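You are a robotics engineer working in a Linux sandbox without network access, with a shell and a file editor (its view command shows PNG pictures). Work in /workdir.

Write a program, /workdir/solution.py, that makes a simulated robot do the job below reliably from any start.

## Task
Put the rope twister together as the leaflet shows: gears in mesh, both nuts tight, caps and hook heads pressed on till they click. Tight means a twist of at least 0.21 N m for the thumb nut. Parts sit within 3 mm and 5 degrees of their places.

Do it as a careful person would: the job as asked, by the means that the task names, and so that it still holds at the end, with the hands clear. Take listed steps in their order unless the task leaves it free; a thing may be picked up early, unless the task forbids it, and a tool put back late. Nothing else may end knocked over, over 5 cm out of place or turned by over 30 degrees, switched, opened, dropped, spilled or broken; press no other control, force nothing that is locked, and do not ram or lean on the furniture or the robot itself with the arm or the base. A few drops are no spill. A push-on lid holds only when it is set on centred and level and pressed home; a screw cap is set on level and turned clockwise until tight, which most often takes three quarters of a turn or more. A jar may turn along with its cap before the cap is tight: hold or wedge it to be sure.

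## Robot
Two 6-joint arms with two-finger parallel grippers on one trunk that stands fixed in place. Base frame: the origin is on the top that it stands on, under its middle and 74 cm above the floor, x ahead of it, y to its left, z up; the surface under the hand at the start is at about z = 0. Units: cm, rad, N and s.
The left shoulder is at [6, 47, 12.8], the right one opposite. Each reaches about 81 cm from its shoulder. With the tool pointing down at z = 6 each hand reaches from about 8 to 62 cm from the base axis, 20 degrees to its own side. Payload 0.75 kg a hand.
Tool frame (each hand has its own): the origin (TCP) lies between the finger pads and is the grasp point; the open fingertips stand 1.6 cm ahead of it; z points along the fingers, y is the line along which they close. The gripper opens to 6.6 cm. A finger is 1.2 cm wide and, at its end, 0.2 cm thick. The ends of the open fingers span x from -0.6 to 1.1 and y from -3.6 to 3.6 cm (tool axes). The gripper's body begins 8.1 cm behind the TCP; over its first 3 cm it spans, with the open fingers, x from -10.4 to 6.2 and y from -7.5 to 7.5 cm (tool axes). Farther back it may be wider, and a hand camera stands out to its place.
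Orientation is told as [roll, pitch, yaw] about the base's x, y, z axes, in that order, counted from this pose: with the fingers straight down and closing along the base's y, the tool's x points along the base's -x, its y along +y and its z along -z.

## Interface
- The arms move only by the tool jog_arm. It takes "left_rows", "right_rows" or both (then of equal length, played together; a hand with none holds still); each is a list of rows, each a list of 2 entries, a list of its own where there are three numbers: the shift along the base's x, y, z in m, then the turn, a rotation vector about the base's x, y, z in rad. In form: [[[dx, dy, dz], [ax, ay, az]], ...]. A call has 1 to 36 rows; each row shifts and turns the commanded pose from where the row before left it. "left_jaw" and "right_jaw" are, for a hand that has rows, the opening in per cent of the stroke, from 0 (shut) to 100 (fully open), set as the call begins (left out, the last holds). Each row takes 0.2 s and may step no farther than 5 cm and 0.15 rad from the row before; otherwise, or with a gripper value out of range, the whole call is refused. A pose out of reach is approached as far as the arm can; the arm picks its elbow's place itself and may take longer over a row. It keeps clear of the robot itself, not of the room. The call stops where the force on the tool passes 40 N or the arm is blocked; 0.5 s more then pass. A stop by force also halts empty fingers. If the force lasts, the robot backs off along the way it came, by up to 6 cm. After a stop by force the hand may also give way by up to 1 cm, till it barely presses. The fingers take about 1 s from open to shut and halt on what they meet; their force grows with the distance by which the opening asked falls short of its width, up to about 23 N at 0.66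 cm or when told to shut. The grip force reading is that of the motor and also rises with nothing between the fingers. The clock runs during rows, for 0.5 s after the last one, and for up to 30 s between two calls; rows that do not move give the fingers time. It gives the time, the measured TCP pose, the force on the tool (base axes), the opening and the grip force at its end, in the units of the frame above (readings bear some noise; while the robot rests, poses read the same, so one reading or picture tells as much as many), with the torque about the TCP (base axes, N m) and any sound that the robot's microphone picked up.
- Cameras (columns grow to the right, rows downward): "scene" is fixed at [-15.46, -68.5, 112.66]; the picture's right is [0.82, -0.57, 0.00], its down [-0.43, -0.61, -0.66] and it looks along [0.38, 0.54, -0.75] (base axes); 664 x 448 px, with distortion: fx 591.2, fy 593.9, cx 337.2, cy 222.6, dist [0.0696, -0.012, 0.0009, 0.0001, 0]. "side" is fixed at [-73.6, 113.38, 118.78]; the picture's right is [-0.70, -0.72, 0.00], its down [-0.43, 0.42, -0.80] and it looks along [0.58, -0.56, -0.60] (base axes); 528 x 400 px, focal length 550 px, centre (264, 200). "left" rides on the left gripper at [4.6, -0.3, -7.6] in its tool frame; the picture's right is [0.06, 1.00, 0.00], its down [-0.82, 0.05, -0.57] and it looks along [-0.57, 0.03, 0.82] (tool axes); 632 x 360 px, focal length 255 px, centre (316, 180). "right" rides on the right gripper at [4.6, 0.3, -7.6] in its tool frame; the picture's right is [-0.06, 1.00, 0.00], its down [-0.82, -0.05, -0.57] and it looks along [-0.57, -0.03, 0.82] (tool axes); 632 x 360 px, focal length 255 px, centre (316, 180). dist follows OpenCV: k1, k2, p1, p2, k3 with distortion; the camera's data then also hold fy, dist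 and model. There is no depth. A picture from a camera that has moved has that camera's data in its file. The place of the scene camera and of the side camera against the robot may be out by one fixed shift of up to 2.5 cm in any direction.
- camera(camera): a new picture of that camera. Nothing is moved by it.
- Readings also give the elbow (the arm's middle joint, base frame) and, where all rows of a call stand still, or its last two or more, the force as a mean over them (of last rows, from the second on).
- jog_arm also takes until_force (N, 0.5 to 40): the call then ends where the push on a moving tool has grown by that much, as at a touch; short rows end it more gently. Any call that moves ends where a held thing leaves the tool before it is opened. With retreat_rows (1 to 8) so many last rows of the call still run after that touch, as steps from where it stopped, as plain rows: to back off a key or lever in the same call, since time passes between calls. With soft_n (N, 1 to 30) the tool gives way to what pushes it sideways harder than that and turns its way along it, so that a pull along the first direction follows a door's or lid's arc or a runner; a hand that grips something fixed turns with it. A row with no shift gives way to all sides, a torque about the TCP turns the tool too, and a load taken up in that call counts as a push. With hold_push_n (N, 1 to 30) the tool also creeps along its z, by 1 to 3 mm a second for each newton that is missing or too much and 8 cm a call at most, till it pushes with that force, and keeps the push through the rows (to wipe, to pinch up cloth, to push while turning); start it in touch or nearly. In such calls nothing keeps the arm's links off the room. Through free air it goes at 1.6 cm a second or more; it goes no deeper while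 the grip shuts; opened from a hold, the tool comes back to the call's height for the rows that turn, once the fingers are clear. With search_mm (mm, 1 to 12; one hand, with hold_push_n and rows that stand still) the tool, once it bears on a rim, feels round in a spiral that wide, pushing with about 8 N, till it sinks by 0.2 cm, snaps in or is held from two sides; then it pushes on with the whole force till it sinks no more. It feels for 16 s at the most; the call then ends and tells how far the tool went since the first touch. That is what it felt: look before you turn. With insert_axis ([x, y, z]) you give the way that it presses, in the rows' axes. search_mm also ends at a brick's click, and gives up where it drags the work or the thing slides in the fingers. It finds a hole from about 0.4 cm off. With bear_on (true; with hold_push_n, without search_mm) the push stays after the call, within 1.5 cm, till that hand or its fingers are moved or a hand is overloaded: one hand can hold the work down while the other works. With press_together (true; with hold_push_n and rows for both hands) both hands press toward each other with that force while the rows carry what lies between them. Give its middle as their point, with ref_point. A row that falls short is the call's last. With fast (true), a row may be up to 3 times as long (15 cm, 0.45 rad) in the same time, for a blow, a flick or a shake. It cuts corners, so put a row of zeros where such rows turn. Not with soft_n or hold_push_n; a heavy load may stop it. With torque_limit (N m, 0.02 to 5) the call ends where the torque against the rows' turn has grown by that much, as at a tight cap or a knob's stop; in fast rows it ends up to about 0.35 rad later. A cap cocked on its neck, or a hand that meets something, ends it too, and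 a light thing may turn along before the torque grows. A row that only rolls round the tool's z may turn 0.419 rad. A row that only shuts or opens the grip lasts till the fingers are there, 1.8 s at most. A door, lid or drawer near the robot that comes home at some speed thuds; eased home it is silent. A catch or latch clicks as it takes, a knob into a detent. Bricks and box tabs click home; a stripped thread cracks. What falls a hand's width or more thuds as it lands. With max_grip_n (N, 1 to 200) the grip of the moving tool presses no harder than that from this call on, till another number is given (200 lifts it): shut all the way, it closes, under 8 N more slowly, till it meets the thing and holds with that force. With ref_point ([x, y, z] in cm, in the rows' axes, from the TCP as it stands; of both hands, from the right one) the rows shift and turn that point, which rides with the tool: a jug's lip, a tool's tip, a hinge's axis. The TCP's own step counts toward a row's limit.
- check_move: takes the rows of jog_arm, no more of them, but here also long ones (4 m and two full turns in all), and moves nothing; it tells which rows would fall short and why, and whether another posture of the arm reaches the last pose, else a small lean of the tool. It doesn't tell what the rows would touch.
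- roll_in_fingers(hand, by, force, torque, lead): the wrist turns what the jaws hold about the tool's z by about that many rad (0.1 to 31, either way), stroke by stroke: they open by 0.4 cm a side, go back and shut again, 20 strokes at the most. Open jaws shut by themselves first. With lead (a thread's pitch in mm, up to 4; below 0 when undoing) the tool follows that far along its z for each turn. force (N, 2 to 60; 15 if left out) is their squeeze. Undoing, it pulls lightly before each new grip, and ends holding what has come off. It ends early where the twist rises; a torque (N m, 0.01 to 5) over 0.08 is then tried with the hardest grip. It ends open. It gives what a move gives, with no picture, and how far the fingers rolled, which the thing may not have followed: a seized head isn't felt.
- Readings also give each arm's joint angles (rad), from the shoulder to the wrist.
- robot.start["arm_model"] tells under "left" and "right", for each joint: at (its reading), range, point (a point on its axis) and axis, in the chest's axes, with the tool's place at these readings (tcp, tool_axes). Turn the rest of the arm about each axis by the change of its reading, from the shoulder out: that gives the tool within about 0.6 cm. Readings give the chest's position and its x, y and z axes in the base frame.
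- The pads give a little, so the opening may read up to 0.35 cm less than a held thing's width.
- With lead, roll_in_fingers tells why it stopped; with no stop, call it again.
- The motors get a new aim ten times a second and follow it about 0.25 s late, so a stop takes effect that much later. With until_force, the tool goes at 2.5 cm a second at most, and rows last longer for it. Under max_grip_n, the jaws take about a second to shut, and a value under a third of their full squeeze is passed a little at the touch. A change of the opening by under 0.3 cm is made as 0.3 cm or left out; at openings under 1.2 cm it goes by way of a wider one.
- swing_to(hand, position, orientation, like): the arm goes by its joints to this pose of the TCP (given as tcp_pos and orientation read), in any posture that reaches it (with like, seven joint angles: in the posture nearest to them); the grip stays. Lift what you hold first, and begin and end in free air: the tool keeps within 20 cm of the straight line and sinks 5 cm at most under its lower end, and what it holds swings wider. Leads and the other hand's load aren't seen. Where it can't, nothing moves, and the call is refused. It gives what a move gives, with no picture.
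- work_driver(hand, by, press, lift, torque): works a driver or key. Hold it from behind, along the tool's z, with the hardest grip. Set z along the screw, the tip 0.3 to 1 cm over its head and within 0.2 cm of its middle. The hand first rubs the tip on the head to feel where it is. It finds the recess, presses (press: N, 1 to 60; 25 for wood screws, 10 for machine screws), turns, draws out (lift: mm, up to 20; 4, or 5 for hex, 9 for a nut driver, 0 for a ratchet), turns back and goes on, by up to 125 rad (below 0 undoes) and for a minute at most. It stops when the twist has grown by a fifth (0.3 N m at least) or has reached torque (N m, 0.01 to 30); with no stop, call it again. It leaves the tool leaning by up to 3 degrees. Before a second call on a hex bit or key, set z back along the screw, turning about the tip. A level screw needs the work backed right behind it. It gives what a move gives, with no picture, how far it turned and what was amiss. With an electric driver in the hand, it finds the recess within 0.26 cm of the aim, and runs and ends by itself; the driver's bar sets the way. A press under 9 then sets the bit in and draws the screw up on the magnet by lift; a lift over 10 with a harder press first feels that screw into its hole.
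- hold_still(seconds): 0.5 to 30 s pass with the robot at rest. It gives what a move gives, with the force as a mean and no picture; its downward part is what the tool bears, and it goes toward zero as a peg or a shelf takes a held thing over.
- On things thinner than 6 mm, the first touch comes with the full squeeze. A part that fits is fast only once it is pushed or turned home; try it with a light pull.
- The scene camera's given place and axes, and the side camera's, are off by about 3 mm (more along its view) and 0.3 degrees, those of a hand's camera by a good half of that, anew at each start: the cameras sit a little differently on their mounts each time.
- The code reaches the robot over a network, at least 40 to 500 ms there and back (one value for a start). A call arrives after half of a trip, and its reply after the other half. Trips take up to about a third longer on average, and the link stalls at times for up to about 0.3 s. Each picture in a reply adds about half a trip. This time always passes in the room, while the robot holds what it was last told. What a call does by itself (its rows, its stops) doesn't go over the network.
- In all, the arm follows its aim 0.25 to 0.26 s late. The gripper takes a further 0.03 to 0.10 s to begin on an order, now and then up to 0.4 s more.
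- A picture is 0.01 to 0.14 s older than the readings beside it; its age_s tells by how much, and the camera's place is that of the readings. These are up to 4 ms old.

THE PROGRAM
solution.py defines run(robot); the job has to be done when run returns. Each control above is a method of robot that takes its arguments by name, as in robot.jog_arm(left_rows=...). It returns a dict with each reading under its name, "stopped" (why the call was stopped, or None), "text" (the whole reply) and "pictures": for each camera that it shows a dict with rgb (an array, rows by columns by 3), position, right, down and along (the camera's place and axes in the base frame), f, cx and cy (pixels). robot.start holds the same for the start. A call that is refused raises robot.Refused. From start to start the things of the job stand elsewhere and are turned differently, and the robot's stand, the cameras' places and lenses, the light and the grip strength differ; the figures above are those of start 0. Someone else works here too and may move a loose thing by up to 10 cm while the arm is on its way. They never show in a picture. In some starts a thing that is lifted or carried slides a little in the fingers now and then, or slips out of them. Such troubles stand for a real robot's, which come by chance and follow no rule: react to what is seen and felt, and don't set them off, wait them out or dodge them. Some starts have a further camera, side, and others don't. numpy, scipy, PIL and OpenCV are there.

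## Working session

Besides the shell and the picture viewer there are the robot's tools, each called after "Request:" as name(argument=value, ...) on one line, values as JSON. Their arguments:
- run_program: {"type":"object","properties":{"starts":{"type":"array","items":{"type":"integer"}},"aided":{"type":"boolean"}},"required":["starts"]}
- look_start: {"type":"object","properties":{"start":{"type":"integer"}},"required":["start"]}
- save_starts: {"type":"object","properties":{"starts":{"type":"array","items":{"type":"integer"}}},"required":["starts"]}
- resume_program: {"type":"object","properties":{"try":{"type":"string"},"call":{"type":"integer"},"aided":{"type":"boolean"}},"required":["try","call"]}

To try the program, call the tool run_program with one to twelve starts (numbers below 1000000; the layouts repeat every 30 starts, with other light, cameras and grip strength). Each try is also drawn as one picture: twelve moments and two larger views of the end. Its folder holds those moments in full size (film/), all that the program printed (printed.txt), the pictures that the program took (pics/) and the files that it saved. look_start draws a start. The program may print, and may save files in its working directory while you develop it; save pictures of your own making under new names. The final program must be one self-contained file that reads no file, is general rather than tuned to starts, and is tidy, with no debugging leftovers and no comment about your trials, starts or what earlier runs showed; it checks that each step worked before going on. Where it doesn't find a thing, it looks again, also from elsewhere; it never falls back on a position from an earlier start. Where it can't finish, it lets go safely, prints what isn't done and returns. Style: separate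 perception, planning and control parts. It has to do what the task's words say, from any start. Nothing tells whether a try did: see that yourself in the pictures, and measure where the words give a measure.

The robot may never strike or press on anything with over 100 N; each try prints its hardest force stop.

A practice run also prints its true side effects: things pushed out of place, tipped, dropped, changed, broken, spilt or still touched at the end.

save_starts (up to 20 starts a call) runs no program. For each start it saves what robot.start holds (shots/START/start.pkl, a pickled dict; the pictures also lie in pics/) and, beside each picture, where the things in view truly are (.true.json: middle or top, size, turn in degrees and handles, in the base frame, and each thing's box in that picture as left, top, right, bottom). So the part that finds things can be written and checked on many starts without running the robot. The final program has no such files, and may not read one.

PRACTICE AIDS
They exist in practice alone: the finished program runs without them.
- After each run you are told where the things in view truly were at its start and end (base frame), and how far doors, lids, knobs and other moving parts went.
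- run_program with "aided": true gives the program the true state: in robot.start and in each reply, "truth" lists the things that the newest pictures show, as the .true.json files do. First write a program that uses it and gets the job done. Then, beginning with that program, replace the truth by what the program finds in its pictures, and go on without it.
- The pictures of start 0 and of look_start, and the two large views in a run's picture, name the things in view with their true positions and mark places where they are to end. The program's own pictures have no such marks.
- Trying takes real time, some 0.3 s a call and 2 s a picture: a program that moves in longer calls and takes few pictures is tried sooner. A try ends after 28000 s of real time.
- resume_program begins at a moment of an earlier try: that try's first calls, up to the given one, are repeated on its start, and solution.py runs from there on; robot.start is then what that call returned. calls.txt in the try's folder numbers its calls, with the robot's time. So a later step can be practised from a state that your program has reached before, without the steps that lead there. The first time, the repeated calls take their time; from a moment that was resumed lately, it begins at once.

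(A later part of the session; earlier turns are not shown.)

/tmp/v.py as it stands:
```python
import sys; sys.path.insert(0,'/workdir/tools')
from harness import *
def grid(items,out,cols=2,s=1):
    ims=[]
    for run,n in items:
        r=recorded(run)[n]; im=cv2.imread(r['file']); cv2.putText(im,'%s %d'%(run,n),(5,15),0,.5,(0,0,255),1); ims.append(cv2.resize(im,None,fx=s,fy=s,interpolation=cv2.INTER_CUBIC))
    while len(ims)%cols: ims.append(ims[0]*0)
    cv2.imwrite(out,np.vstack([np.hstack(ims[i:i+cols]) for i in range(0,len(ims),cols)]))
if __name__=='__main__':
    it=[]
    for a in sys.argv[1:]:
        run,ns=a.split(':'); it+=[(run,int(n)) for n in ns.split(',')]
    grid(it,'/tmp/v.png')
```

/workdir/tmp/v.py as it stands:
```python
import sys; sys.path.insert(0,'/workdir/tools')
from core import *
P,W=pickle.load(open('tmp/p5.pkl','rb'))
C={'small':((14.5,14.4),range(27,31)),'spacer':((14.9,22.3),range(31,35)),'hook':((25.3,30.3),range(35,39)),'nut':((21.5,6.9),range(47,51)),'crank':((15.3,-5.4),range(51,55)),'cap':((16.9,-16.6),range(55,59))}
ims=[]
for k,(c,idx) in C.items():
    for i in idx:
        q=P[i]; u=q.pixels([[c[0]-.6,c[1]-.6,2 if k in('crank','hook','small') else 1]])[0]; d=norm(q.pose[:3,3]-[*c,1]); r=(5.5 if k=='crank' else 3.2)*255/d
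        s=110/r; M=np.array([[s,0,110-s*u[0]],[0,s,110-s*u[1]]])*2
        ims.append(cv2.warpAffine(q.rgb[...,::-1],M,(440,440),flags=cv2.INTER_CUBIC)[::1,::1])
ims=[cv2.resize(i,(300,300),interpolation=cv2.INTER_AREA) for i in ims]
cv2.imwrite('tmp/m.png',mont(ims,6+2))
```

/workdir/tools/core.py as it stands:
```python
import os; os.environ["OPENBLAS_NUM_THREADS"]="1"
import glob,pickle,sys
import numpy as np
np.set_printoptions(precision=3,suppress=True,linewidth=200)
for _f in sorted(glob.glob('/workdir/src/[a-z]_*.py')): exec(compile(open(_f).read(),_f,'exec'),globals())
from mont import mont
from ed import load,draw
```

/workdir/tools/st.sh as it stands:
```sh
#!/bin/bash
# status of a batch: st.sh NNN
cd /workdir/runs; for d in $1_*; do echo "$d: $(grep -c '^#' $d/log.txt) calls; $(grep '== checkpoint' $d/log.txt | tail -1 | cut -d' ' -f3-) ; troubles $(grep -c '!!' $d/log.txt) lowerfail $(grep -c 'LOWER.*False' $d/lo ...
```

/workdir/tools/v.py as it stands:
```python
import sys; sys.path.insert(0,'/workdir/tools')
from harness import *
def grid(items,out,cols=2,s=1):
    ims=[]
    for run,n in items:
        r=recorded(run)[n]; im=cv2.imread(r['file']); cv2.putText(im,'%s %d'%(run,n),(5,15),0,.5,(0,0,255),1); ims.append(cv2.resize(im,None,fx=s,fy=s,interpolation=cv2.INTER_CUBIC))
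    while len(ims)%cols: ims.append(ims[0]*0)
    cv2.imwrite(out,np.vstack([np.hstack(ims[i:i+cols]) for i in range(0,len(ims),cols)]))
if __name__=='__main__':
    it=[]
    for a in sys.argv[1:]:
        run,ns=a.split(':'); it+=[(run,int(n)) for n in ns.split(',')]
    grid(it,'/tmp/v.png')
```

Request:
run_program(starts=[13,15,16,18,19,20,21,23,24,25,27,29], aided=true)

```text
start 13: the program ran to its end; ended at 1026 s after 497 calls; force stops 0; side effects: none; picture: runs/030_start13/film.png
truly, at the start (base frame, cm): centre gear middle [19.5, 27.6, 1.7], turned 6.0 degrees; crank gear middle [24.0, -6.0, 3.2], turned -6.0 degrees; horseshoe plate middle [41.7, 33.8, 0.5], turned -88.0 degrees; small gear middle [36.7, -17.2, 2.0], turned 44.0 degrees; small gear middle [44.9, -0.2, 2.0], turned 18.0 degrees; small gear middle [35.8, -4.9, 2.0], turned -139.0 degrees; plate spacer middle [45.5, 5.3, 0.7], turned 98.0 degrees; plate spacer middle [21.1, 15.6, 0.7], turned 167.0 degrees; hook head middle [26.6, 43.0, 2.1], turned -57.0 degrees; hook head middle [9.3, 32.4, 2.1], turned -151.0 degrees; hook head middle [30.0, 31.2, 2.1], turned 92.0 degrees; thumb nut middle [20.4, -14.5, 0.9], turned 1.0 degrees; axle cap middle [15.8, 1.6, 0.8], turned 82.0 degrees; thumb nut middle [44.4, -15.8, 0.9], turned 38.0 degrees; axle cap middle [14.3, 20.8, 0.8], turned 5.0 degrees; guide bridge middle [31.5, -30.8, 1.1], turned -90.0 degrees
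truly, at the end (base frame, cm): centre gear middle [33.1, 11.0, 4.9], turned 80.0 degrees; crank gear middle [24.0, -6.0, 3.2], turned -6.0 degrees; horseshoe plate middle [41.7, 33.8, 0.5], turned -88.0 degrees; small gear middle [36.7, -17.2, 2.0], turned 44.0 degrees; small gear middle [44.9, -0.2, 2.0], turned 18.0 degrees; small gear middle [35.8, -4.9, 2.0], turned -139.0 degrees; plate spacer middle [45.5, 5.3, 0.7], turned 98.0 degrees; plate spacer middle [21.1, 15.6, 0.7], turned 167.0 degrees; hook head middle [26.6, 43.0, 2.1], turned -57.0 degrees; hook head middle [9.3, 32.4, 2.1], turned -151.0 degrees; hook head middle [30.0, 31.2, 2.1], turned 92.0 degrees; thumb nut middle [20.4, -14.5, 0.9], turned 1.0 degrees; axle cap middle [15.8, 1.6, 0.8], turned 82.0 degrees; thumb nut middle [44.4, -15.8, 0.9], turned 38.0 degrees; axle cap middle [14.3, 20.8, 0.8], turned 5.0 degrees; guide bridge middle [31.5, -30.8, 1.1], turned -90.0 degrees
Stopped: the centre gear would not go home (no centre gear is to be seen within reach). Not fitted: centre gear, small gear, small gear, small gear, crank gear, spacer, spacer, horseshoe plate, thumb nut, thumb nut, axle cap, axle cap, hook head, hook head, hook head.

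start 15: the program ran to its end; ended at 1421 s after 821 calls; force stops 0; side effects: none; picture: runs/030_start15/film.png
truly, at the start (base frame, cm): centre gear middle [34.3, 27.9, 1.7], turned -5.0 degrees; crank gear middle [11.1, 9.6, 3.2], turned 123.0 degrees; horseshoe plate middle [43.5, 42.8, 0.5], turned -26.0 degrees; small gear middle [44.5, 6.2, 2.0], turned 89.0 degrees; small gear middle [41.7, -21.2, 2.0], turned 159.0 degrees; small gear middle [26.1, -4.7, 2.0], turned 58.0 degrees; plate spacer middle [24.5, 27.7, 0.7], turned -45.0 degrees; plate spacer middle [23.3, 32.7, 0.7], turned -170.0 degrees; hook head middle [44.5, 0.6, 2.1], turned 116.0 degrees; hook head middle [19.1, 6.4, 2.1], turned -9.0 degrees; hook head middle [56.3, -20.4, 2.1], turned -143.0 degrees; thumb nut middle [19.0, -9.0, 0.9], turned -44.0 degrees; axle cap middle [44.7, 15.0, 0.8], turned 81.0 degrees; thumb nut middle [30.1, -14.1, 0.9], turned -28.0 degrees; axle cap middle [39.3, -11.6, 0.8], turned -152.0 degrees; dowel blank middle [47.0, -52.7, 2.8], turned -90.0 degrees
truly, at the end (base frame, cm): centre gear middle [34.5, 14.8, 3.5], turned 12.0 degrees; crank gear middle [34.6, 7.6, 5.0], turned -79.0 degrees; horseshoe plate middle [34.5, 15.7, 3.6], turned -91.0 degrees; small gear middle [34.5, 19.9, 3.8], turned -166.0 degrees; small gear middle [30.0, 12.2, 3.8], turned -129.0 degrees; small gear middle [39.0, 12.1, 3.8], turned -149.0 degrees; plate spacer middle [30.0, 17.4, 2.4], turned -30.0 degrees; plate spacer middle [39.0, 17.3, 2.4], turned 85.0 degrees; hook head middle [34.5, 19.9, 6.6], turned 68.0 degrees; hook head middle [39.0, 12.1, 6.6], turned 90.0 degrees; hook head middle [30.0, 12.1, 6.7], turned -113.0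 degrees; thumb nut middle [39.0, 17.4, 5.0], turned 100.0 degrees; axle cap middle [34.5, 14.8, 6.1], turned -160.0 degrees; thumb nut middle [30.0, 17.4, 5.0], turned 44.0 degrees; axle cap middle [34.5, 8.0, 6.1], turned 28.0 degrees; guide bridge middle [31.5, -30.8, 1.1], turned -90.0 degrees

start 16: the program ran to its end; ended at 1245 s after 744 calls; force stops 0; side effects: none; picture: runs/030_start16/film.png
truly, at the start (base frame, cm): centre gear middle [15.0, 29.5, 1.7], turned -161.0 degrees; crank gear middle [26.4, -0.4, 3.2], turned -64.0 degrees; horseshoe plate middle [38.6, 39.7, 0.5], turned 136.0 degrees; small gear middle [19.9, 10.0, 2.0], turned -51.0 degrees; small gear middle [63.1, -7.2, 2.0], turned 56.0 degrees; small gear middle [35.8, -3.9, 2.0], turned -102.0 degrees; plate spacer middle [23.0, 33.7, 0.7], turned 101.0 degrees; plate spacer middle [25.9, 46.0, 0.7], turned -2.0 degrees; hook head middle [38.5, 1.8, 2.1], turned -166.0 degrees; hook head middle [46.5, 25.1, 2.1], turned -44.0 degrees; hook head middle [43.0, -9.8, 2.1], turned -139.0 degrees; thumb nut middle [19.3, 18.5, 0.9], turned 156.0 degrees; axle cap middle [47.0, 2.2, 0.8], turned -165.0 degrees; thumb nut middle [28.9, -11.0, 0.9], turned 179.0 degrees; axle cap middle [45.0, -2.5, 0.8], turned -137.0 degrees; dowel blank middle [47.0, -47.7, 2.8], turned -90.0 degrees
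truly, at the end (base frame, cm): centre gear middle [34.5, 19.8, 3.5], turned -145.0 degrees; crank gear middle [34.5, 12.6, 5.0], turned -85.0 degrees; horseshoe plate middle [34.6, 20.6, 3.6], turned -90.0 degrees; small gear middle [39.0, 17.1, 3.8], turned -16.0 degrees; small gear middle [30.0, 17.1, 3.8], turned 131.0 degrees; small gear middle [34.5, 24.9, 3.8], turned -34.0 degrees; plate spacer middle [38.9, 22.4, 2.4], turned 12.0 degrees; plate spacer middle [29.9, 22.3, 2.4], turned -32.0 degrees; hook head middle [34.5, 24.9, 6.6], turned 0.0 degrees; hook head middle [39.0, 17.1, 6.6], turned 169.0 degrees; hook head middle [30.0, 17.1, 6.6], turned -79.0 degrees; thumb nut middle [39.0, 22.3, 5.0], turned -39.0 degrees; axle cap middle [34.5, 13.0, 6.1], turned -120.0 degrees; thumb nut middle [30.0, 22.3, 5.0], turned -9.0 degrees; axle cap middle [34.5, 19.8, 6.1], turned -107.0 degrees; guide bridge middle [31.5, -25.8, 1.1], turned -90.0 degrees

start 18: the program ran to its end; ended at 1382 s after 814 calls; force stops 0; side effects: none; picture: runs/030_start18/film.png
truly, at the start (base frame, cm): centre gear middle [16.1, 19.6, 1.7], turned 100.0 degrees; crank gear middle [29.6, -7.1, 3.2], turned 78.0 degrees; horseshoe plate middle [43.5, 33.7, 0.5], turned -90.0 degrees; small gear middle [32.4, 28.7, 2.0], turned -22.0 degrees; small gear middle [33.5, -20.1, 2.0], turned 134.0 degrees; small gear middle [46.2, -2.1, 2.0], turned 140.0 degrees; plate spacer middle [28.3, 35.1, 0.7], turned -89.0 degrees; plate spacer middle [29.8, 46.5, 0.7], turned 51.0 degrees; hook head middle [21.6, 31.7, 2.1], turned -132.0 degrees; hook head middle [14.0, 7.2, 2.1], turned -58.0 degrees; hook head middle [38.5, -6.4, 2.1], turned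 178.0 degrees; thumb nut middle [20.5, -9.1, 0.9], turned -77.0 degrees; axle cap middle [46.6, 22.6, 0.8], turned -140.0 degrees; thumb nut middle [40.1, -21.7, 0.9], turned -41.0 degrees; axle cap middle [22.9, 10.1, 0.8], turned 162.0 degrees; dowel blank middle [47.0, -52.7, 2.8], turned -90.0 degrees
truly, at the end (base frame, cm): centre gear middle [34.5, 14.8, 3.5], turned 41.0 degrees; crank gear middle [34.6, 7.6, 5.0], turned -71.0 degrees; horseshoe plate middle [34.5, 15.7, 3.6], turned -90.0 degrees; small gear middle [39.0, 12.1, 3.8], turned -38.0 degrees; small gear middle [34.5, 19.9, 3.8], turned 177.0 degrees; small gear middle [30.0, 12.1, 3.8], turned -156.0 degrees; hook head middle [39.0, 12.1, 6.6], turned 147.0 degrees; hook head middle [34.5, 19.9, 6.7], turned -90.0 degrees; hook head middle [30.0, 12.1, 6.8], turned -157.0 degrees; thumb nut middle [39.0, 17.4, 5.0], turned 67.0 degrees; axle cap middle [34.5, 7.9, 6.1], turned 10.0 degrees; thumb nut middle [30.0, 17.4, 5.0], turned 67.0 degrees; axle cap middle [34.5, 14.8, 6.1], turned 163.0 degrees; guide bridge middle [31.5, -30.8, 1.1], turned -90.0 degrees; grooved backer middle [44.5, -31.0, 1.5], turned -90.0 degrees; dowel blank middle [47.0, -52.7, 2.8], turned -90.0 degrees

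start 19: the program ran to its end; ended at 1277 s after 721 calls; force stops 0; side effects: none; picture: runs/030_start19/film.png
truly, at the start (base frame, cm): centre gear middle [16.3, 26.3, 1.7], turned 130.0 degrees; crank gear middle [19.9, 3.8, 3.2], turned 158.0 degrees; horseshoe plate middle [40.9, 35.4, 0.5], turned -90.0 degrees; small gear middle [46.5, -19.9, 2.0], turned 176.0 degrees; small gear middle [22.9, -5.5, 2.0], turned 100.0 degrees; small gear middle [29.0, -21.2, 2.0], turned -154.0 degrees; plate spacer middle [29.1, 37.5, 0.7], turned 15.0 degrees; plate spacer middle [29.6, 26.5, 0.7], turned 17.0 degrees; hook head middle [36.2, 46.5, 2.1], turned -126.0 degrees; hook head middle [22.1, 42.6, 2.1], turned 122.0 degrees; hook head middle [18.5, 15.8, 2.1], turned 84.0 degrees; thumb nut middle [43.4, -9.1, 0.9], turned -146.0 degrees; axle cap middle [29.8, -7.1, 0.8], turned -179.0 degrees; thumb nut middle [12.4, -9.8, 0.9], turned -142.0 degrees; axle cap middle [34.8, -2.7, 0.8], turned 58.0 degrees; dowel blank middle [47.0, -52.7, 2.8], turned -90.0 degrees
truly, at the end (base frame, cm): centre gear middle [34.5, 14.8, 3.5], turned 105.0 degrees; crank gear middle [34.5, 7.6, 5.0], turned -95.0 degrees; horseshoe plate middle [34.4, 15.7, 3.6], turned -90.0 degrees; small gear middle [30.0, 12.2, 3.8], turned -117.0 degrees; small gear middle [39.0, 12.2, 3.8], turned -88.0 degrees; small gear middle [34.5, 19.9, 3.8], turned -55.0 degrees; plate spacer middle [38.9, 17.4, 2.4], turned 75.0 degrees; hook head middle [34.5, 19.9, 6.8], turned 146.0 degrees; hook head middle [39.0, 12.1, 6.6], turned 135.0 degrees; hook head middle [30.0, 12.2, 6.6], turned 68.0 degrees; thumb nut middle [30.0, 17.3, 5.0], turned 20.0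 degrees; axle cap middle [34.5, 7.9, 6.1], turned 136.0 degrees; thumb nut middle [39.0, 17.3, 5.0], turned 37.0 degrees; axle cap middle [34.5, 14.8, 6.1], turned -17.0 degrees; guide bridge middle [31.5, -30.8, 1.1], turned -90.0 degrees; grooved backer middle [44.5, -31.0, 1.5], turned -90.0 degrees

start 20: the program ran to its end; ended at 1260 s after 746 calls; force stops 0; side effects: none; picture: runs/030_start20/film.png
truly, at the start (base frame, cm): centre gear middle [30.6, 31.5, 1.7], turned 55.0 degrees; crank gear middle [13.7, 11.8, 3.2], turned -178.0 degrees; horseshoe plate middle [47.4, 44.7, 0.5], turned -32.0 degrees; small gear middle [31.3, -21.6, 2.0], turned 50.0 degrees; small gear middle [48.2, -18.3, 2.0], turned -105.0 degrees; small gear middle [46.6, 2.0, 2.0], turned -120.0 degrees; plate spacer middle [20.3, 6.4, 0.7], turned -179.0 degrees; plate spacer middle [23.6, 12.9, 0.7], turned 147.0 degrees; hook head middle [43.7, 14.5, 2.1], turned 21.0 degrees; hook head middle [47.0, 32.3, 2.1], turned -43.0 degrees; hook head middle [32.1, -4.8, 2.1], turned -171.0 degrees; thumb nut middle [27.6, -3.2, 0.9], turned 114.0 degrees; axle cap middle [42.3, -9.3, 0.8], turned 51.0 degrees; thumb nut middle [57.6, -19.9, 0.9], turned -23.0 degrees; axle cap middle [47.6, 8.1, 0.8], turned -169.0 degrees; rope twister leaflet middle [61.6, 11.8, 13.3], turned -90.0 degrees
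truly, at the end (base frame, cm): centre gear middle [34.5, 14.7, 3.5], turned -5.0 degrees; crank gear middle [34.4, 7.6, 5.0], turned -107.0 degrees; horseshoe plate middle [34.4, 15.7, 3.6], turned -90.0 degrees; small gear middle [39.0, 12.2, 3.8], turned 123.0 degrees; small gear middle [34.5, 19.9, 3.8], turned -39.0 degrees; small gear middle [30.0, 12.1, 3.8], turned -134.0 degrees; plate spacer middle [39.0, 17.3, 2.4], turned 106.0 degrees; plate spacer middle [29.9, 17.4, 2.4], turned 132.0 degrees; hook head middle [30.1, 12.1, 6.7], turned -34.0 degrees; hook head middle [39.0, 12.2, 6.7], turned -126.0 degrees; hook head middle [34.5, 19.9, 6.6], turned 79.0 degrees; thumb nut middle [39.0, 17.3, 5.0], turned -109.0 degrees; axle cap middle [34.5, 7.9, 6.1], turned -129.0 degrees; thumb nut middle [30.0, 17.3, 5.0], turned 156.0 degrees; axle cap middle [34.5, 14.7, 6.1], turned -17.0 degrees; guide bridge middle [31.5, -30.8, 1.1], turned -90.0 degrees

start 21: the program ran to its end; ended at 1254 s after 755 calls; force stops 0; side effects: none; picture: runs/030_start21/film.png
truly, at the start (base frame, cm): centre gear middle [6.9, 25.5, 1.7], turned 85.0 degrees; crank gear middle [53.7, -16.4, 3.2], turned -176.0 degrees; horseshoe plate middle [43.3, 33.6, 0.5], turned -88.0 degrees; small gear middle [17.6, -22.4, 2.0], turned -134.0 degrees; small gear middle [30.1, -7.1, 2.0], turned -3.0 degrees; small gear middle [14.8, 11.5, 2.0], turned 149.0 degrees; plate spacer middle [22.1, 49.2, 0.7], turned -80.0 degrees; plate spacer middle [33.3, 31.5, 0.7], turned 71.0 degrees; hook head middle [43.8, 19.9, 2.1], turned -4.0 degrees; hook head middle [32.2, 43.0, 2.1], turned 165.0 degrees; hook head middle [20.3, 2.6, 2.1], turned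 164.0 degrees; thumb nut middle [35.3, -11.4, 0.9], turned 176.0 degrees; axle cap middle [29.6, -14.0, 0.8], turned -152.0 degrees; thumb nut middle [37.5, -6.5, 0.9], turned 107.0 degrees; axle cap middle [29.5, 29.1, 0.8], turned 103.0 degrees; dowel blank middle [47.0, -52.7, 2.8], turned -90.0 degrees
truly, at the end (base frame, cm): centre gear middle [34.5, 14.8, 3.5], turned 108.0 degrees; crank gear middle [34.6, 7.6, 5.0], turned -77.0 degrees; horseshoe plate middle [34.5, 15.7, 3.6], turned -91.0 degrees; small gear middle [30.0, 12.2, 3.8], turned -73.0 degrees; small gear middle [34.5, 20.0, 3.8], turned 70.0 degrees; small gear middle [39.0, 12.2, 3.8], turned 171.0 degrees; plate spacer middle [30.0, 17.4, 2.4], turned -125.0 degrees; hook head middle [30.0, 12.2, 6.7], turned -148.0 degrees; hook head middle [34.5, 20.0, 6.6], turned 133.0 degrees; hook head middle [38.9, 12.2, 6.6], turned -125.0 degrees; thumb nut middle [39.0, 17.3, 5.0], turned -44.0 degrees; axle cap middle [34.5, 7.9, 6.1], turned 43.0 degrees; thumb nut middle [30.0, 17.3, 5.0], turned -59.0 degrees; axle cap middle [34.5, 14.8, 6.1], turned 73.0 degrees; guide bridge middle [31.5, -30.8, 1.1], turned -90.0 degrees; grooved backer middle [44.5, -31.0, 1.5], turned -90.0 degrees

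start 23: the program ran to its end; ended at 1447 s after 794 calls; force stops 0; side effects: none; picture: runs/030_start23/film.png
truly, at the start (base frame, cm): centre gear middle [18.6, 27.8, 1.7], turned 50.0 degrees; crank gear middle [21.0, -3.2, 3.2], turned -14.0 degrees; horseshoe plate middle [39.4, 33.7, 0.5], turned 178.0 degrees; small gear middle [48.6, -17.6, 2.0], turned 38.0 degrees; small gear middle [38.5, -18.7, 2.0], turned 82.0 degrees; small gear middle [35.6, -10.6, 2.0], turned 160.0 degrees; plate spacer middle [20.7, 38.0, 0.7], turned 121.0 degrees; plate spacer middle [28.8, 31.7, 0.7], turned 37.0 degrees; hook head middle [55.3, -4.9, 2.1], turned 124.0 degrees; hook head middle [30.6, -2.2, 2.1], turned 115.0 degrees; hook head middle [24.9, 10.8, 2.1], turned -81.0 degrees; thumb nut middle [18.5, 9.3, 0.9], turned 55.0 degrees; axle cap middle [17.7, 15.5, 0.8], turned 94.0 degrees; thumb nut middle [45.2, -0.3, 0.9], turned -87.0 degrees; axle cap middle [43.2, -9.2, 0.8], turned 10.0 degrees; dowel blank middle [47.0, -52.7, 2.8], turned -90.0 degrees
truly, at the end (base frame, cm): centre gear middle [34.5, 14.8, 3.5], turned 102.0 degrees; crank gear middle [34.7, 7.6, 5.0], turned -70.0 degrees; horseshoe plate middle [34.5, 15.6, 3.6], turned -90.0 degrees; small gear middle [30.0, 12.1, 3.8], turned 120.0 degrees; small gear middle [34.5, 19.9, 3.8], turned 171.0 degrees; small gear middle [39.0, 12.2, 3.8], turned -128.0 degrees; plate spacer middle [39.0, 17.3, 2.4], turned -14.0 degrees; plate spacer middle [30.0, 17.3, 2.4], turned 37.0 degrees; hook head middle [30.0, 12.2, 6.6], turned 157.0 degrees; hook head middle [39.0, 12.2, 6.8], turned -148.0 degrees; hook head middle [34.5, 19.9, 6.6], turned -76.0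 degrees; thumb nut middle [39.0, 17.4, 5.0], turned -147.0 degrees; axle cap middle [34.5, 14.7, 6.1], turned 166.0 degrees; thumb nut middle [30.0, 17.4, 5.0], turned -6.0 degrees; axle cap middle [34.5, 8.0, 6.1], turned 40.0 degrees; guide bridge middle [31.5, -30.8, 1.1], turned -90.0 degrees

start 24: the program ran to its end; ended at 1412 s after 845 calls; force stops 0; side effects: none; picture: runs/030_start24/film.png
truly, at the start (base frame, cm): centre gear middle [16.9, 12.2, 1.7], turned -94.0 degrees; crank gear middle [21.6, -6.2, 3.2], turned 115.0 degrees; horseshoe plate middle [41.0, 35.7, 0.5], turned -56.0 degrees; small gear middle [34.8, -2.5, 2.0], turned 110.0 degrees; small gear middle [49.4, -17.0, 2.0], turned -142.0 degrees; small gear middle [42.4, -10.0, 2.0], turned 26.0 degrees; plate spacer middle [13.5, 33.4, 0.7], turned -154.0 degrees; plate spacer middle [17.0, 37.6, 0.7], turned -128.0 degrees; hook head middle [47.3, 13.5, 2.1], turned 84.0 degrees; hook head middle [24.9, 27.6, 2.1], turned -168.0 degrees; hook head middle [23.0, 19.7, 2.1], turned -149.0 degrees; thumb nut middle [8.1, 5.0, 0.9], turned 154.0 degrees; axle cap middle [41.5, -3.2, 0.8], turned -72.0 degrees; thumb nut middle [35.0, -17.9, 0.9], turned 169.0 degrees; axle cap middle [22.3, 1.9, 0.8], turned -175.0 degrees; dowel blank middle [47.0, -52.7, 2.8], turned -90.0 degrees
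truly, at the end (base frame, cm): centre gear middle [34.5, 14.7, 3.5], turned -85.0 degrees; crank gear middle [34.4, 7.6, 5.0], turned -107.0 degrees; horseshoe plate middle [34.4, 15.7, 3.6], turned -90.0 degrees; small gear middle [39.0, 12.2, 3.8], turned -106.0 degrees; small gear middle [30.0, 12.2, 3.8], turned -93.0 degrees; small gear middle [34.5, 20.0, 3.8], turned 106.0 degrees; hook head middle [29.9, 12.3, 6.6], turned 146.0 degrees; hook head middle [38.9, 12.2, 6.6], turned 90.0 degrees; hook head middle [34.5, 19.9, 6.6], turned -23.0 degrees; thumb nut middle [30.0, 17.4, 5.0], turned 158.0 degrees; axle cap middle [34.5, 7.9, 6.1], turned -58.0 degrees; thumb nut middle [39.0, 17.3, 5.0], turned -11.0 degrees; axle cap middle [34.5, 14.8, 6.1], turned -160.0 degrees; guide bridge middle [31.5, -30.8, 1.1], turned -90.0 degrees; grooved backer middle [44.5, -31.0, 1.5], turned -90.0 degrees; dowel blank middle [47.0, -52.7, 2.8], turned -90.0 degrees

start 25: the program ran to its end; ended at 1315 s after 726 calls; force stops 0; side effects: none; picture: runs/030_start25/film.png
truly, at the start (base frame, cm): centre gear middle [20.5, 21.6, 1.7], turned -77.0 degrees; crank gear middle [18.1, 5.4, 3.2], turned -48.0 degrees; horseshoe plate middle [41.7, 33.9, 0.5], turned -82.0 degrees; small gear middle [23.1, -7.8, 2.0], turned -24.0 degrees; small gear middle [55.7, -15.5, 2.0], turned -121.0 degrees; small gear middle [37.1, -15.2, 2.0], turned -1.0 degrees; plate spacer middle [37.4, 44.0, 0.7], turned -84.0 degrees; plate spacer middle [20.3, 32.0, 0.7], turned -145.0 degrees; hook head middle [27.5, 37.0, 2.1], turned -92.0 degrees; hook head middle [29.7, 30.8, 2.1], turned 41.0 degrees; hook head middle [29.9, 42.6, 2.1],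 turned 130.0 degrees; thumb nut middle [27.6, -13.8, 0.9], turned 27.0 degrees; axle cap middle [31.5, -7.2, 0.8], turned -45.0 degrees; thumb nut middle [46.7, 7.0, 0.9], turned -15.0 degrees; axle cap middle [46.3, 0.5, 0.8], turned -125.0 degrees; dowel blank middle [47.0, -52.7, 2.8], turned -90.0 degrees
truly, at the end (base frame, cm): centre gear middle [34.5, 14.8, 3.5], turned -111.0 degrees; crank gear middle [34.6, 7.6, 5.0], turned -78.0 degrees; horseshoe plate middle [34.4, 15.6, 3.6], turned -90.0 degrees; small gear middle [39.0, 12.1, 3.8], turned -147.0 degrees; small gear middle [30.0, 12.1, 3.8], turned -80.0 degrees; small gear middle [34.5, 19.9, 3.8], turned 66.0 degrees; plate spacer middle [30.0, 17.3, 2.4], turned -114.0 degrees; plate spacer middle [39.0, 17.4, 2.4], turned -70.0 degrees; hook head middle [30.0, 12.1, 6.6], turned 180.0 degrees; hook head middle [39.0, 12.1, 6.6], turned 21.0 degrees; hook head middle [34.5, 19.9, 6.7], turned 67.0 degrees; thumb nut middle [30.0, 17.4, 5.0], turned 130.0 degrees; axle cap middle [34.5, 14.8, 6.1], turned 30.0 degrees; thumb nut middle [39.0, 17.3, 5.0], turned 132.0 degrees; axle cap middle [34.5, 8.0, 6.1], turned -20.0 degrees; guide bridge middle [31.5, -30.8, 1.1], turned -90.0 degrees

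start 27: the program ran to its end; ended at 1297 s after 808 calls; force stops 0; side effects: none; picture: runs/030_start27/film.png
truly, at the start (base frame, cm): centre gear middle [9.6, 31.1, 1.7], turned -4.0 degrees; crank gear middle [36.3, -6.9, 3.2], turned 155.0 degrees; horseshoe plate middle [42.6, 33.4, 0.5], turned 175.0 degrees; small gear middle [50.7, -8.5, 2.0], turned -24.0 degrees; small gear middle [45.2, -16.1, 2.0], turned 97.0 degrees; small gear middle [30.1, -21.8, 2.0], turned 106.0 degrees; plate spacer middle [25.3, 32.0, 0.7], turned -61.0 degrees; plate spacer middle [29.1, 38.2, 0.7], turned 101.0 degrees; hook head middle [32.9, 30.4, 2.1], turned -150.0 degrees; hook head middle [20.4, 44.1, 2.1], turned -74.0 degrees; hook head middle [41.1, -22.0, 2.1], turned -104.0 degrees; thumb nut middle [19.1, 3.2, 0.9], turned -159.0 degrees; axle cap middle [45.3, -6.3, 0.8], turned 177.0 degrees; thumb nut middle [50.2, -21.8, 0.9], turned -107.0 degrees; axle cap middle [16.9, -1.7, 0.8], turned 168.0 degrees; dowel blank middle [47.0, -52.7, 2.8], turned -90.0 degrees
truly, at the end (base frame, cm): centre gear middle [34.5, 14.8, 3.5], turned 53.0 degrees; crank gear middle [34.5, 7.6, 5.0], turned -83.0 degrees; horseshoe plate middle [34.4, 15.7, 3.6], turned -90.0 degrees; small gear middle [30.0, 12.2, 3.8], turned 41.0 degrees; small gear middle [34.5, 19.9, 3.8], turned 150.0 degrees; small gear middle [39.0, 12.2, 3.8], turned 164.0 degrees; plate spacer middle [30.0, 17.4, 2.4], turned -46.0 degrees; plate spacer middle [38.9, 17.3, 2.4], turned -34.0 degrees; hook head middle [39.0, 12.1, 6.7], turned 178.0 degrees; hook head middle [30.0, 12.2, 6.6], turned -1.0 degrees; hook head middle [34.5, 19.9, 6.8], turned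 -13.0 degrees; thumb nut middle [39.0, 17.3, 5.0], turned 4.0 degrees; axle cap middle [34.5, 8.0, 6.1], turned -138.0 degrees; thumb nut middle [30.0, 17.3, 5.0], turned 94.0 degrees; axle cap middle [34.5, 14.8, 6.1], turned 63.0 degrees; guide bridge middle [31.5, -30.8, 1.1], turned -90.0 degrees

start 29: the program ran to its end; ended at 1504 s after 771 calls; force stops 0; side effects: none; picture: runs/030_start29/film.png
truly, at the start (base frame, cm): centre gear middle [12.5, 20.9, 1.7], turned -84.0 degrees; crank gear middle [18.8, -3.7, 3.2], turned 6.0 degrees; horseshoe plate middle [39.3, 44.0, 0.5], turned 16.0 degrees; small gear middle [56.0, -15.7, 2.0], turned 81.0 degrees; small gear middle [21.5, 17.9, 2.0], turned -159.0 degrees; small gear middle [37.8, -11.7, 2.0], turned -22.0 degrees; plate spacer middle [22.0, 45.8, 0.7], turned -122.0 degrees; plate spacer middle [33.4, 30.9, 0.7], turned 41.0 degrees; hook head middle [31.1, -5.4, 2.1], turned -61.0 degrees; hook head middle [22.8, 26.6, 2.1], turned 39.0 degrees; hook head middle [29.8, -12.0, 2.1], turned -135.0 degrees; thumb nut middle [14.8, -17.6, 0.9], turned -2.0 degrees; axle cap middle [42.1, 33.2, 0.8], turned -83.0 degrees; thumb nut middle [43.6, -12.1, 0.9], turned -14.0 degrees; axle cap middle [24.0, -10.5, 0.8], turned 72.0 degrees; dowel blank middle [47.0, -52.7, 2.8], turned -90.0 degrees
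truly, at the end (base frame, cm): centre gear middle [34.5, 14.8, 3.5], turned -85.0 degrees; crank gear middle [34.5, 7.6, 5.0], turned -84.0 degrees; horseshoe plate middle [34.4, 15.7, 3.6], turned -91.0 degrees; small gear middle [30.0, 12.2, 3.8], turned 127.0 degrees; small gear middle [39.0, 12.1, 3.8], turned -155.0 degrees; small gear middle [34.5, 20.0, 3.8], turned 9.0 degrees; plate spacer middle [29.9, 17.4, 2.4], turned -137.0 degrees; plate spacer middle [39.0, 17.4, 2.4], turned -79.0 degrees; hook head middle [34.5, 20.0, 6.6], turned -170.0 degrees; hook head middle [39.0, 12.2, 6.7], turned -67.0 degrees; hook head middle [29.9, 12.2, 6.8], turned -124.0 degrees; thumb nut middle [39.0, 17.3, 5.0], turned 64.0 degrees; axle cap middle [34.5, 14.8, 6.1], turned -157.0 degrees; thumb nut middle [30.0, 17.3, 5.0], turned 168.0 degrees; axle cap middle [34.5, 8.0, 6.1], turned 57.0 degrees; guide bridge middle [31.5, -30.8, 1.1], turned -90.0 degrees
```

```bash
cd /workdir; bash tools/st.sh 030 | cut -c1-130; grep -h '!!' runs/030_*/log.txt | sort | uniq -c; grep -h 'TIGHTEN\|PRESS' runs/030_*/log.txt | awk '{print $1,$2}' | sort | uniq -c; grep -h '  down' runs/030_*/log.txt | awk '{print $NF, $2}' | sort -n | head -8 | tr '\n' ';'; echo; grep -n -m1 -B16 -A3 '!!' runs/030_start13/log.txt | cut -c1-240
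```

```text
030_start13: 279 calls; 82 prepared real 142 cpu 11 ; troubles 11 lowerfail 0 stocks 10 
030_start15: 567 calls; 817 filled 15 hook head real 1546 cpu 81 ; troubles 1 lowerfail 0 stocks 2 
030_start16: 521 calls; 740 filled 15 hook head real 1340 cpu 56 ; troubles 0 lowerfail 0 stocks 1 
030_start18: 564 calls; 810 filled 15 hook head real 1483 cpu 78 ; troubles 1 lowerfail 0 stocks 2 
030_start19: 508 calls; 717 filled 15 hook head real 1375 cpu 52 ; troubles 0 lowerfail 0 stocks 1 
030_start20: 530 calls; 742 filled 15 hook head real 1385 cpu 57 ; troubles 0 lowerfail 0 stocks 1 
030_start21: 529 calls; 751 filled 15 hook head real 1412 cpu 58 ; troubles 1 lowerfail 0 stocks 1 
030_start23: 565 calls; 790 filled 15 hook head real 1619 cpu 57 ; troubles 0 lowerfail 1 stocks 1 
030_start24: 602 calls; 841 filled 15 hook head real 1580 cpu 63 ; troubles 1 lowerfail 0 stocks 2 
030_start25: 513 calls; 722 filled 15 hook head real 1477 cpu 54 ; troubles 0 lowerfail 0 stocks 1 
030_start27: 576 calls; 804 filled 15 hook head real 1443 cpu 60 ; troubles 0 lowerfail 0 stocks 1 
030_start29: 545 calls; 767 filled 15 hook head real 1588 cpu 58 ; troubles 0 lowerfail 0 stocks 1 
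      2 !! TROUBLE a part is not where it should be
      9 !! TROUBLE no centre gear is to be seen within reach
      1 !! TROUBLE the centre gear would not go home (no centre gear is to be seen within reach)
      1 !! TROUBLE the fingers did not get round the small gear
      1 !! TROUBLE the left arm was stopped as it rose
      1 !! TROUBLE the left arm was stopped near its goal
      1 PRESS False
     55 PRESS True
     44 TIGHTEN True
0.38 hook;0.60 axle;0.61 spacer;0.63 axle;0.64 axle;0.68 axle;0.68 hook;0.68 hook;
87-   descended (-0.9 1.3 0.5|2 -2 2) 0.44
88-  sight l (0.2 -0.2 0.1|-1 -0 0)
89-  down centre gear 0.87
90-# 90 t161 jog_ l 1 [0. 0. 0.] {'left_jaw': 0.0} -> [19.73, 27.97, 3.16] F [1.2, -3.4, 11.6] op 2.28  
91-  sight l (0.1 -0.1 0.0|-0 -0 0)
92-  pinched (0.2 -0.2 -0.5|-2 2 -0)
93-  load 253 [ 0.11 -0.01  3.2 ] bias (-0.0 -0.0 0.1|2 -0 0)
94-# 92 t163 jog_ l 5 [ 0.25 -0.48  5.1 ]  -> [19.67, 27.85, 7.29] F [-0.8, 0.1, -5.7] op 2.28  
95-  sight l (0.1 -0.0 -0.0|-0 -0 -0)
96-  follow True 0.95 (-0.3 0.2 0.4|-7 -4 -4) [20.15 27.53 4.18] yaw 6 tilt 0.4 TRUE [19.5, 27.5, 5.9] yaw 6.0 tilt 0
97-# 94 t166 jog_ l 11 [ 14.87 -12.54   5.21]  -> [34.41, 15.26, 12.91] F [-6.4, 6.9, -3.4] op 2.28  
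98-# 95 t169 jog_ l 10 [-0.11  0.15 -3.23]  -> [34.72, 15.16, 10.05] F [2.3, -2.1, 3.3] op 2.28  
99-   miss (-0.2 -0.6 -7.9|16 -9 -7) 0.78
100-  sight l (0.0 -0.1 0.1|0 0 0)
101-  follow True 1.08 (-0.3 0.4 15.4|-14 -10 -55) [35.30 14.92 5.38] yaw 63 tilt 2.1 TRUE [34.5, 14.7, 7.0] yaw 63.0 tilt 2
102-# 97 t174 jog_ l 13 [0.05 0.06 1.32]  -> [34.77, 15.3, 11.67] F [-2.3, 3.5, -1.8] op 0.0 stopped in row 12 (left hand): the held thing left the tool; the commanded pose is now the measured one stopped in row 12 (left hand): the held thi
103:!! TROUBLE the left arm was stopped near its goal
104-# 98 t175 jog_ l 3 [0. 0. 0.]  -> [34.78, 15.3, 11.69] F [-2.9, 2.4, -1.1] op 0.0  
105-# 99 t176 jog_ l 1 [0. 0. 0.] {'left_jaw': 12.88} -> [34.78, 15.29, 11.7] F [-1.2, 0.4, 0.0] op 0.82  
106-# 100 t178 jog_ l 6 [ 0.01 -0.01  6.16]  -> [35.0, 15.12, 16.66] F [-0.4, -0.1, -4.8] op 0.82  
```

```bash
cd /workdir && sed -n 107,116p runs/030_start13/log.txt | cut -c1-200; for s in 15 18 21 24; do echo "--- $s"; grep -B9 -A2 '!!' runs/030_start$s/log.txt | grep -v sight | cut -c1-210; done; python3 tools/v.py 030_start13:93,96,102,104
```

```text
# 101 t181 jog_ l 9 [ 0.08 -0.29 -8.1 ] {'left_jaw': 100.0} -> [35.0, 15.05, 10.44] F [1.2, -2.0, 2.9] op 6.56  
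  sight l (-0.1 0.0 -0.0|-0 -0 -0)
# 103 t185 jog_ l 15 [-0.01  0.42  0.02] {'left_jaw': 100.0} -> [34.96, 15.45, 9.98] F [3.4, -2.9, 2.8] op 6.56  
  sight l (-0.0 -0.1 0.1|0 0 1)
# 105 t193 jog_ l 32 [-0.5  -0.27 -0.01] {'left_jaw': 100.0} -> [34.42, 15.37, 10.01] F [-5.7, 7.8, -3.1] op 6.56  
  sight l (0.1 0.0 0.2|-1 0 -0)
INSPECT centre gear none 0.18 TRUE [36.7, 14.1, 6.0] yaw 66.0 tilt 67
# 107 t200 jog_ l 24 [-6.71 24.4  11.72]  -> [28.08, 39.12, 21.96] F [4.6, -2.9, 2.9] op 6.56  
# 108 t204 jog_ r 15 [-23.73  28.76   2.63] {'right_jaw': 100.0} -> [5.28, -7.58, 23.99] F [0.9, -7.3, -3.3] op 6.56  
  sight r (-0.0 -0.1 -0.3|-1 0 0)
--- 15
# 294 t469 jog_ l 11 [-0.03 -0.16  0.1 ]  -> [39.82, 44.92, 3.5] F [1.2, 0.8, 3.5] op 4.56  
   miss (0.0 -0.6 -0.6|-3 -7 -1) 0.59
# 295 t470 jog_ l 3 [-0.05 -0.03 -1.65]  -> [39.81, 44.8, 1.92] F [1.1, 0.0, 3.5] op 4.56  
   descended (-0.1 -1.6 0.7|-2 -8 0) 0.58
  down horseshoe plate 0.97
# 297 t471 jog_ l 1 [0. 0. 0.] {'left_jaw': 0.0} -> [39.74, 44.81, 1.77] F [0.8, 0.9, 4.1] op 2.85  
  pinched (-0.6 -1.2 -0.1|-1 -0 -22)
  load 116 [ 0.27 -5.21  1.85] bias (0.0 0.0 0.0|0 0 0)
# 299 t474 jog_ l 5 [ 0.68 -0.09  5.57]  -> [39.92, 44.73, 6.08] F [1.2, -0.5, 0.7] op 0.0 stopped in row 5 (left hand): the held thing left the tool; the commanded pose is now the measured one stopped in row 5
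!! TROUBLE the left arm was stopped as it rose
# 300 t475 jog_ l 3 [0. 0. 0.]  -> [39.92, 44.74, 6.07] F [0.3, -0.5, 1.6] op 0.0  
# 301 t476 jog_ l 1 [0. 0. 0.] {'left_jaw': 12.88} -> [39.92, 44.75, 6.07] F [-3.1, 0.4, -0.8] op 0.82  
--- 18
INSPECT spacer h 0.03 tilt 0.1 0.96 TRUE [30.0, 17.3, 2.5] yaw -89.0 tilt 0
== checkpoint 303 filled 7 spacer real 502 cpu 30
PICK horseshoe plate left [44.27 31.95 0.00] yaw 89 tilt 0.0 lean 0.00 cost 0.0 
# 304 t471 jog_ l 9 [13.19 20.38 -2.27] {'left_jaw': 69.7} -> [44.11, 38.01, 8.52] F [1.5, -0.4, 2.9] op 4.58  
  again True 0.98 [44.23 31.88 0.13] yaw 89 tilt 0.3 (-0.3 -0.7 1.3|-1 -4 -0) TRUE [43.5, 33.7, 0.5] yaw -90.0 tilt 0
# 306 t475 jog_ l 10 [-0.42 -0.03 -4.84]  -> [43.6, 38.14, 3.65] F [0.6, 0.2, 2.8] op 4.58  
   miss (-2.8 -1.3 -0.4|-0 7 -5) 0.68
  again False 0.08 [44.23 31.88 0.13] yaw 89 tilt 0.3 (0.0 0.0 0.0|0 0 0) TRUE [36.3, 30.2, 0.5] yaw -88.0 tilt 0
!! TROUBLE a part is not where it should be
# 308 t476 jog_ l 3 [ 0. -0.  0.]  -> [43.57, 38.14, 3.61] F [1.4, 0.5, 3.2] op 4.58  
# 309 t477 jog_ l 1 [0. 0. 0.] {'left_jaw': 82.27} -> [43.62, 38.12, 3.55] F [1.7, 0.2, 3.4] op 5.39  
--- 21
# 152 t236 jog_ l 10 [-0.02  0.11 -5.4 ]  -> [15.02, -1.47, 6.18] F [0.7, -2.5, 3.9] op 2.75  
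   miss (-1.4 1.9 -6.3|14 -1 -0) 0.85
  again True 0.92 [16.09 -1.23 -0.00] yaw 63 tilt 0.1 (-0.3 -0.1 0.3|2 1 2) TRUE [15.1, -1.8, 2.0] yaw 17.0 tilt 0
# 154 t240 jog_ l 13 [ 0.12 -0.22  0.65]  -> [15.12, -1.69, 6.89] F [1.8, -3.2, 3.1] op 2.75  
   miss (-0.1 -0.2 0.5|3 -1 -4) 0.85
# 155 t241 jog_ l 6 [ 0.02  0.07 -3.37]  -> [15.12, -1.54, 3.36] F [-0.4, 2.0, 1.6] op 2.75  
   descended (-0.6 1.5 -1.5|3 -1 -3) 0.84
  down small gear 0.80
!! TROUBLE the fingers did not get round the small gear
# 157 t243 jog_ l 3 [ 0.01 -0.04  0.2 ]  -> [15.08, -1.48, 3.18] F [-0.5, 6.0, 0.7] op 2.75  
# 158 t244 jog_ l 1 [0. 0. 0.] {'left_jaw': 54.55} -> [15.08, -1.51, 3.18] F [0.3, -1.0, 1.6] op 3.54  
--- 24
INSPECT small gear h 0.05 tilt 0.1 0.93 TRUE [34.5, 20.0, 3.8] yaw 101.0 tilt 0
== checkpoint 177 filled 3 small gear real 294 cpu 17
PICK small gear right [47.98 -17.37 0.00] yaw 38 tilt 0.0 lean 0.00 cost 2.0 spot [14.00 2.00 0.00] yaw 111 tilt 0.0
# 178 t281 jog_ l 9 [-5.15 21.12 11.01]  -> [29.84, 39.33, 22.38] F [7.5, -3.0, 2.6] op 1.98  
# 179 t284 jog_ r 10 [ 18.    18.16 -11.79] {'right_jaw': 42.42} -> [48.93, -17.42, 11.06] F [-11.6, -7.6, -2.0] op 2.78  
  again True 0.91 [47.88 -17.46 -0.06] yaw 38 tilt 0.1 (-1.1 -0.9 -0.6|1 -1 1) TRUE [49.4, -17.0, 2.0] yaw -142.0 tilt 0
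# 181 t287 jog_ r 11 [-0.01 -0.   -5.06]  -> [49.38, -17.2, 6.5] F [2.6, 1.4, 3.7] op 2.78  
   miss (-2.1 0.4 -0.6|-7 -8 -4) 0.90
  again False 0.04 [47.88 -17.46 -0.06] yaw 38 tilt 0.1 (0.0 0.0 0.0|0 0 0) TRUE [44.8, -22.1, 2.0] yaw -160.0 tilt 0
!! TROUBLE a part is not where it should be
# 183 t288 jog_ r 3 [0. 0. 0.]  -> [49.39, -17.19, 6.42] F [1.1, 0.8, 2.4] op 2.78  
# 184 t290 jog_ r 1 [0. 0. 0.] {'right_jaw': 55.0} -> [49.34, -17.2, 6.28] F [3.5, 1.2, 3.3] op 3.58  
```

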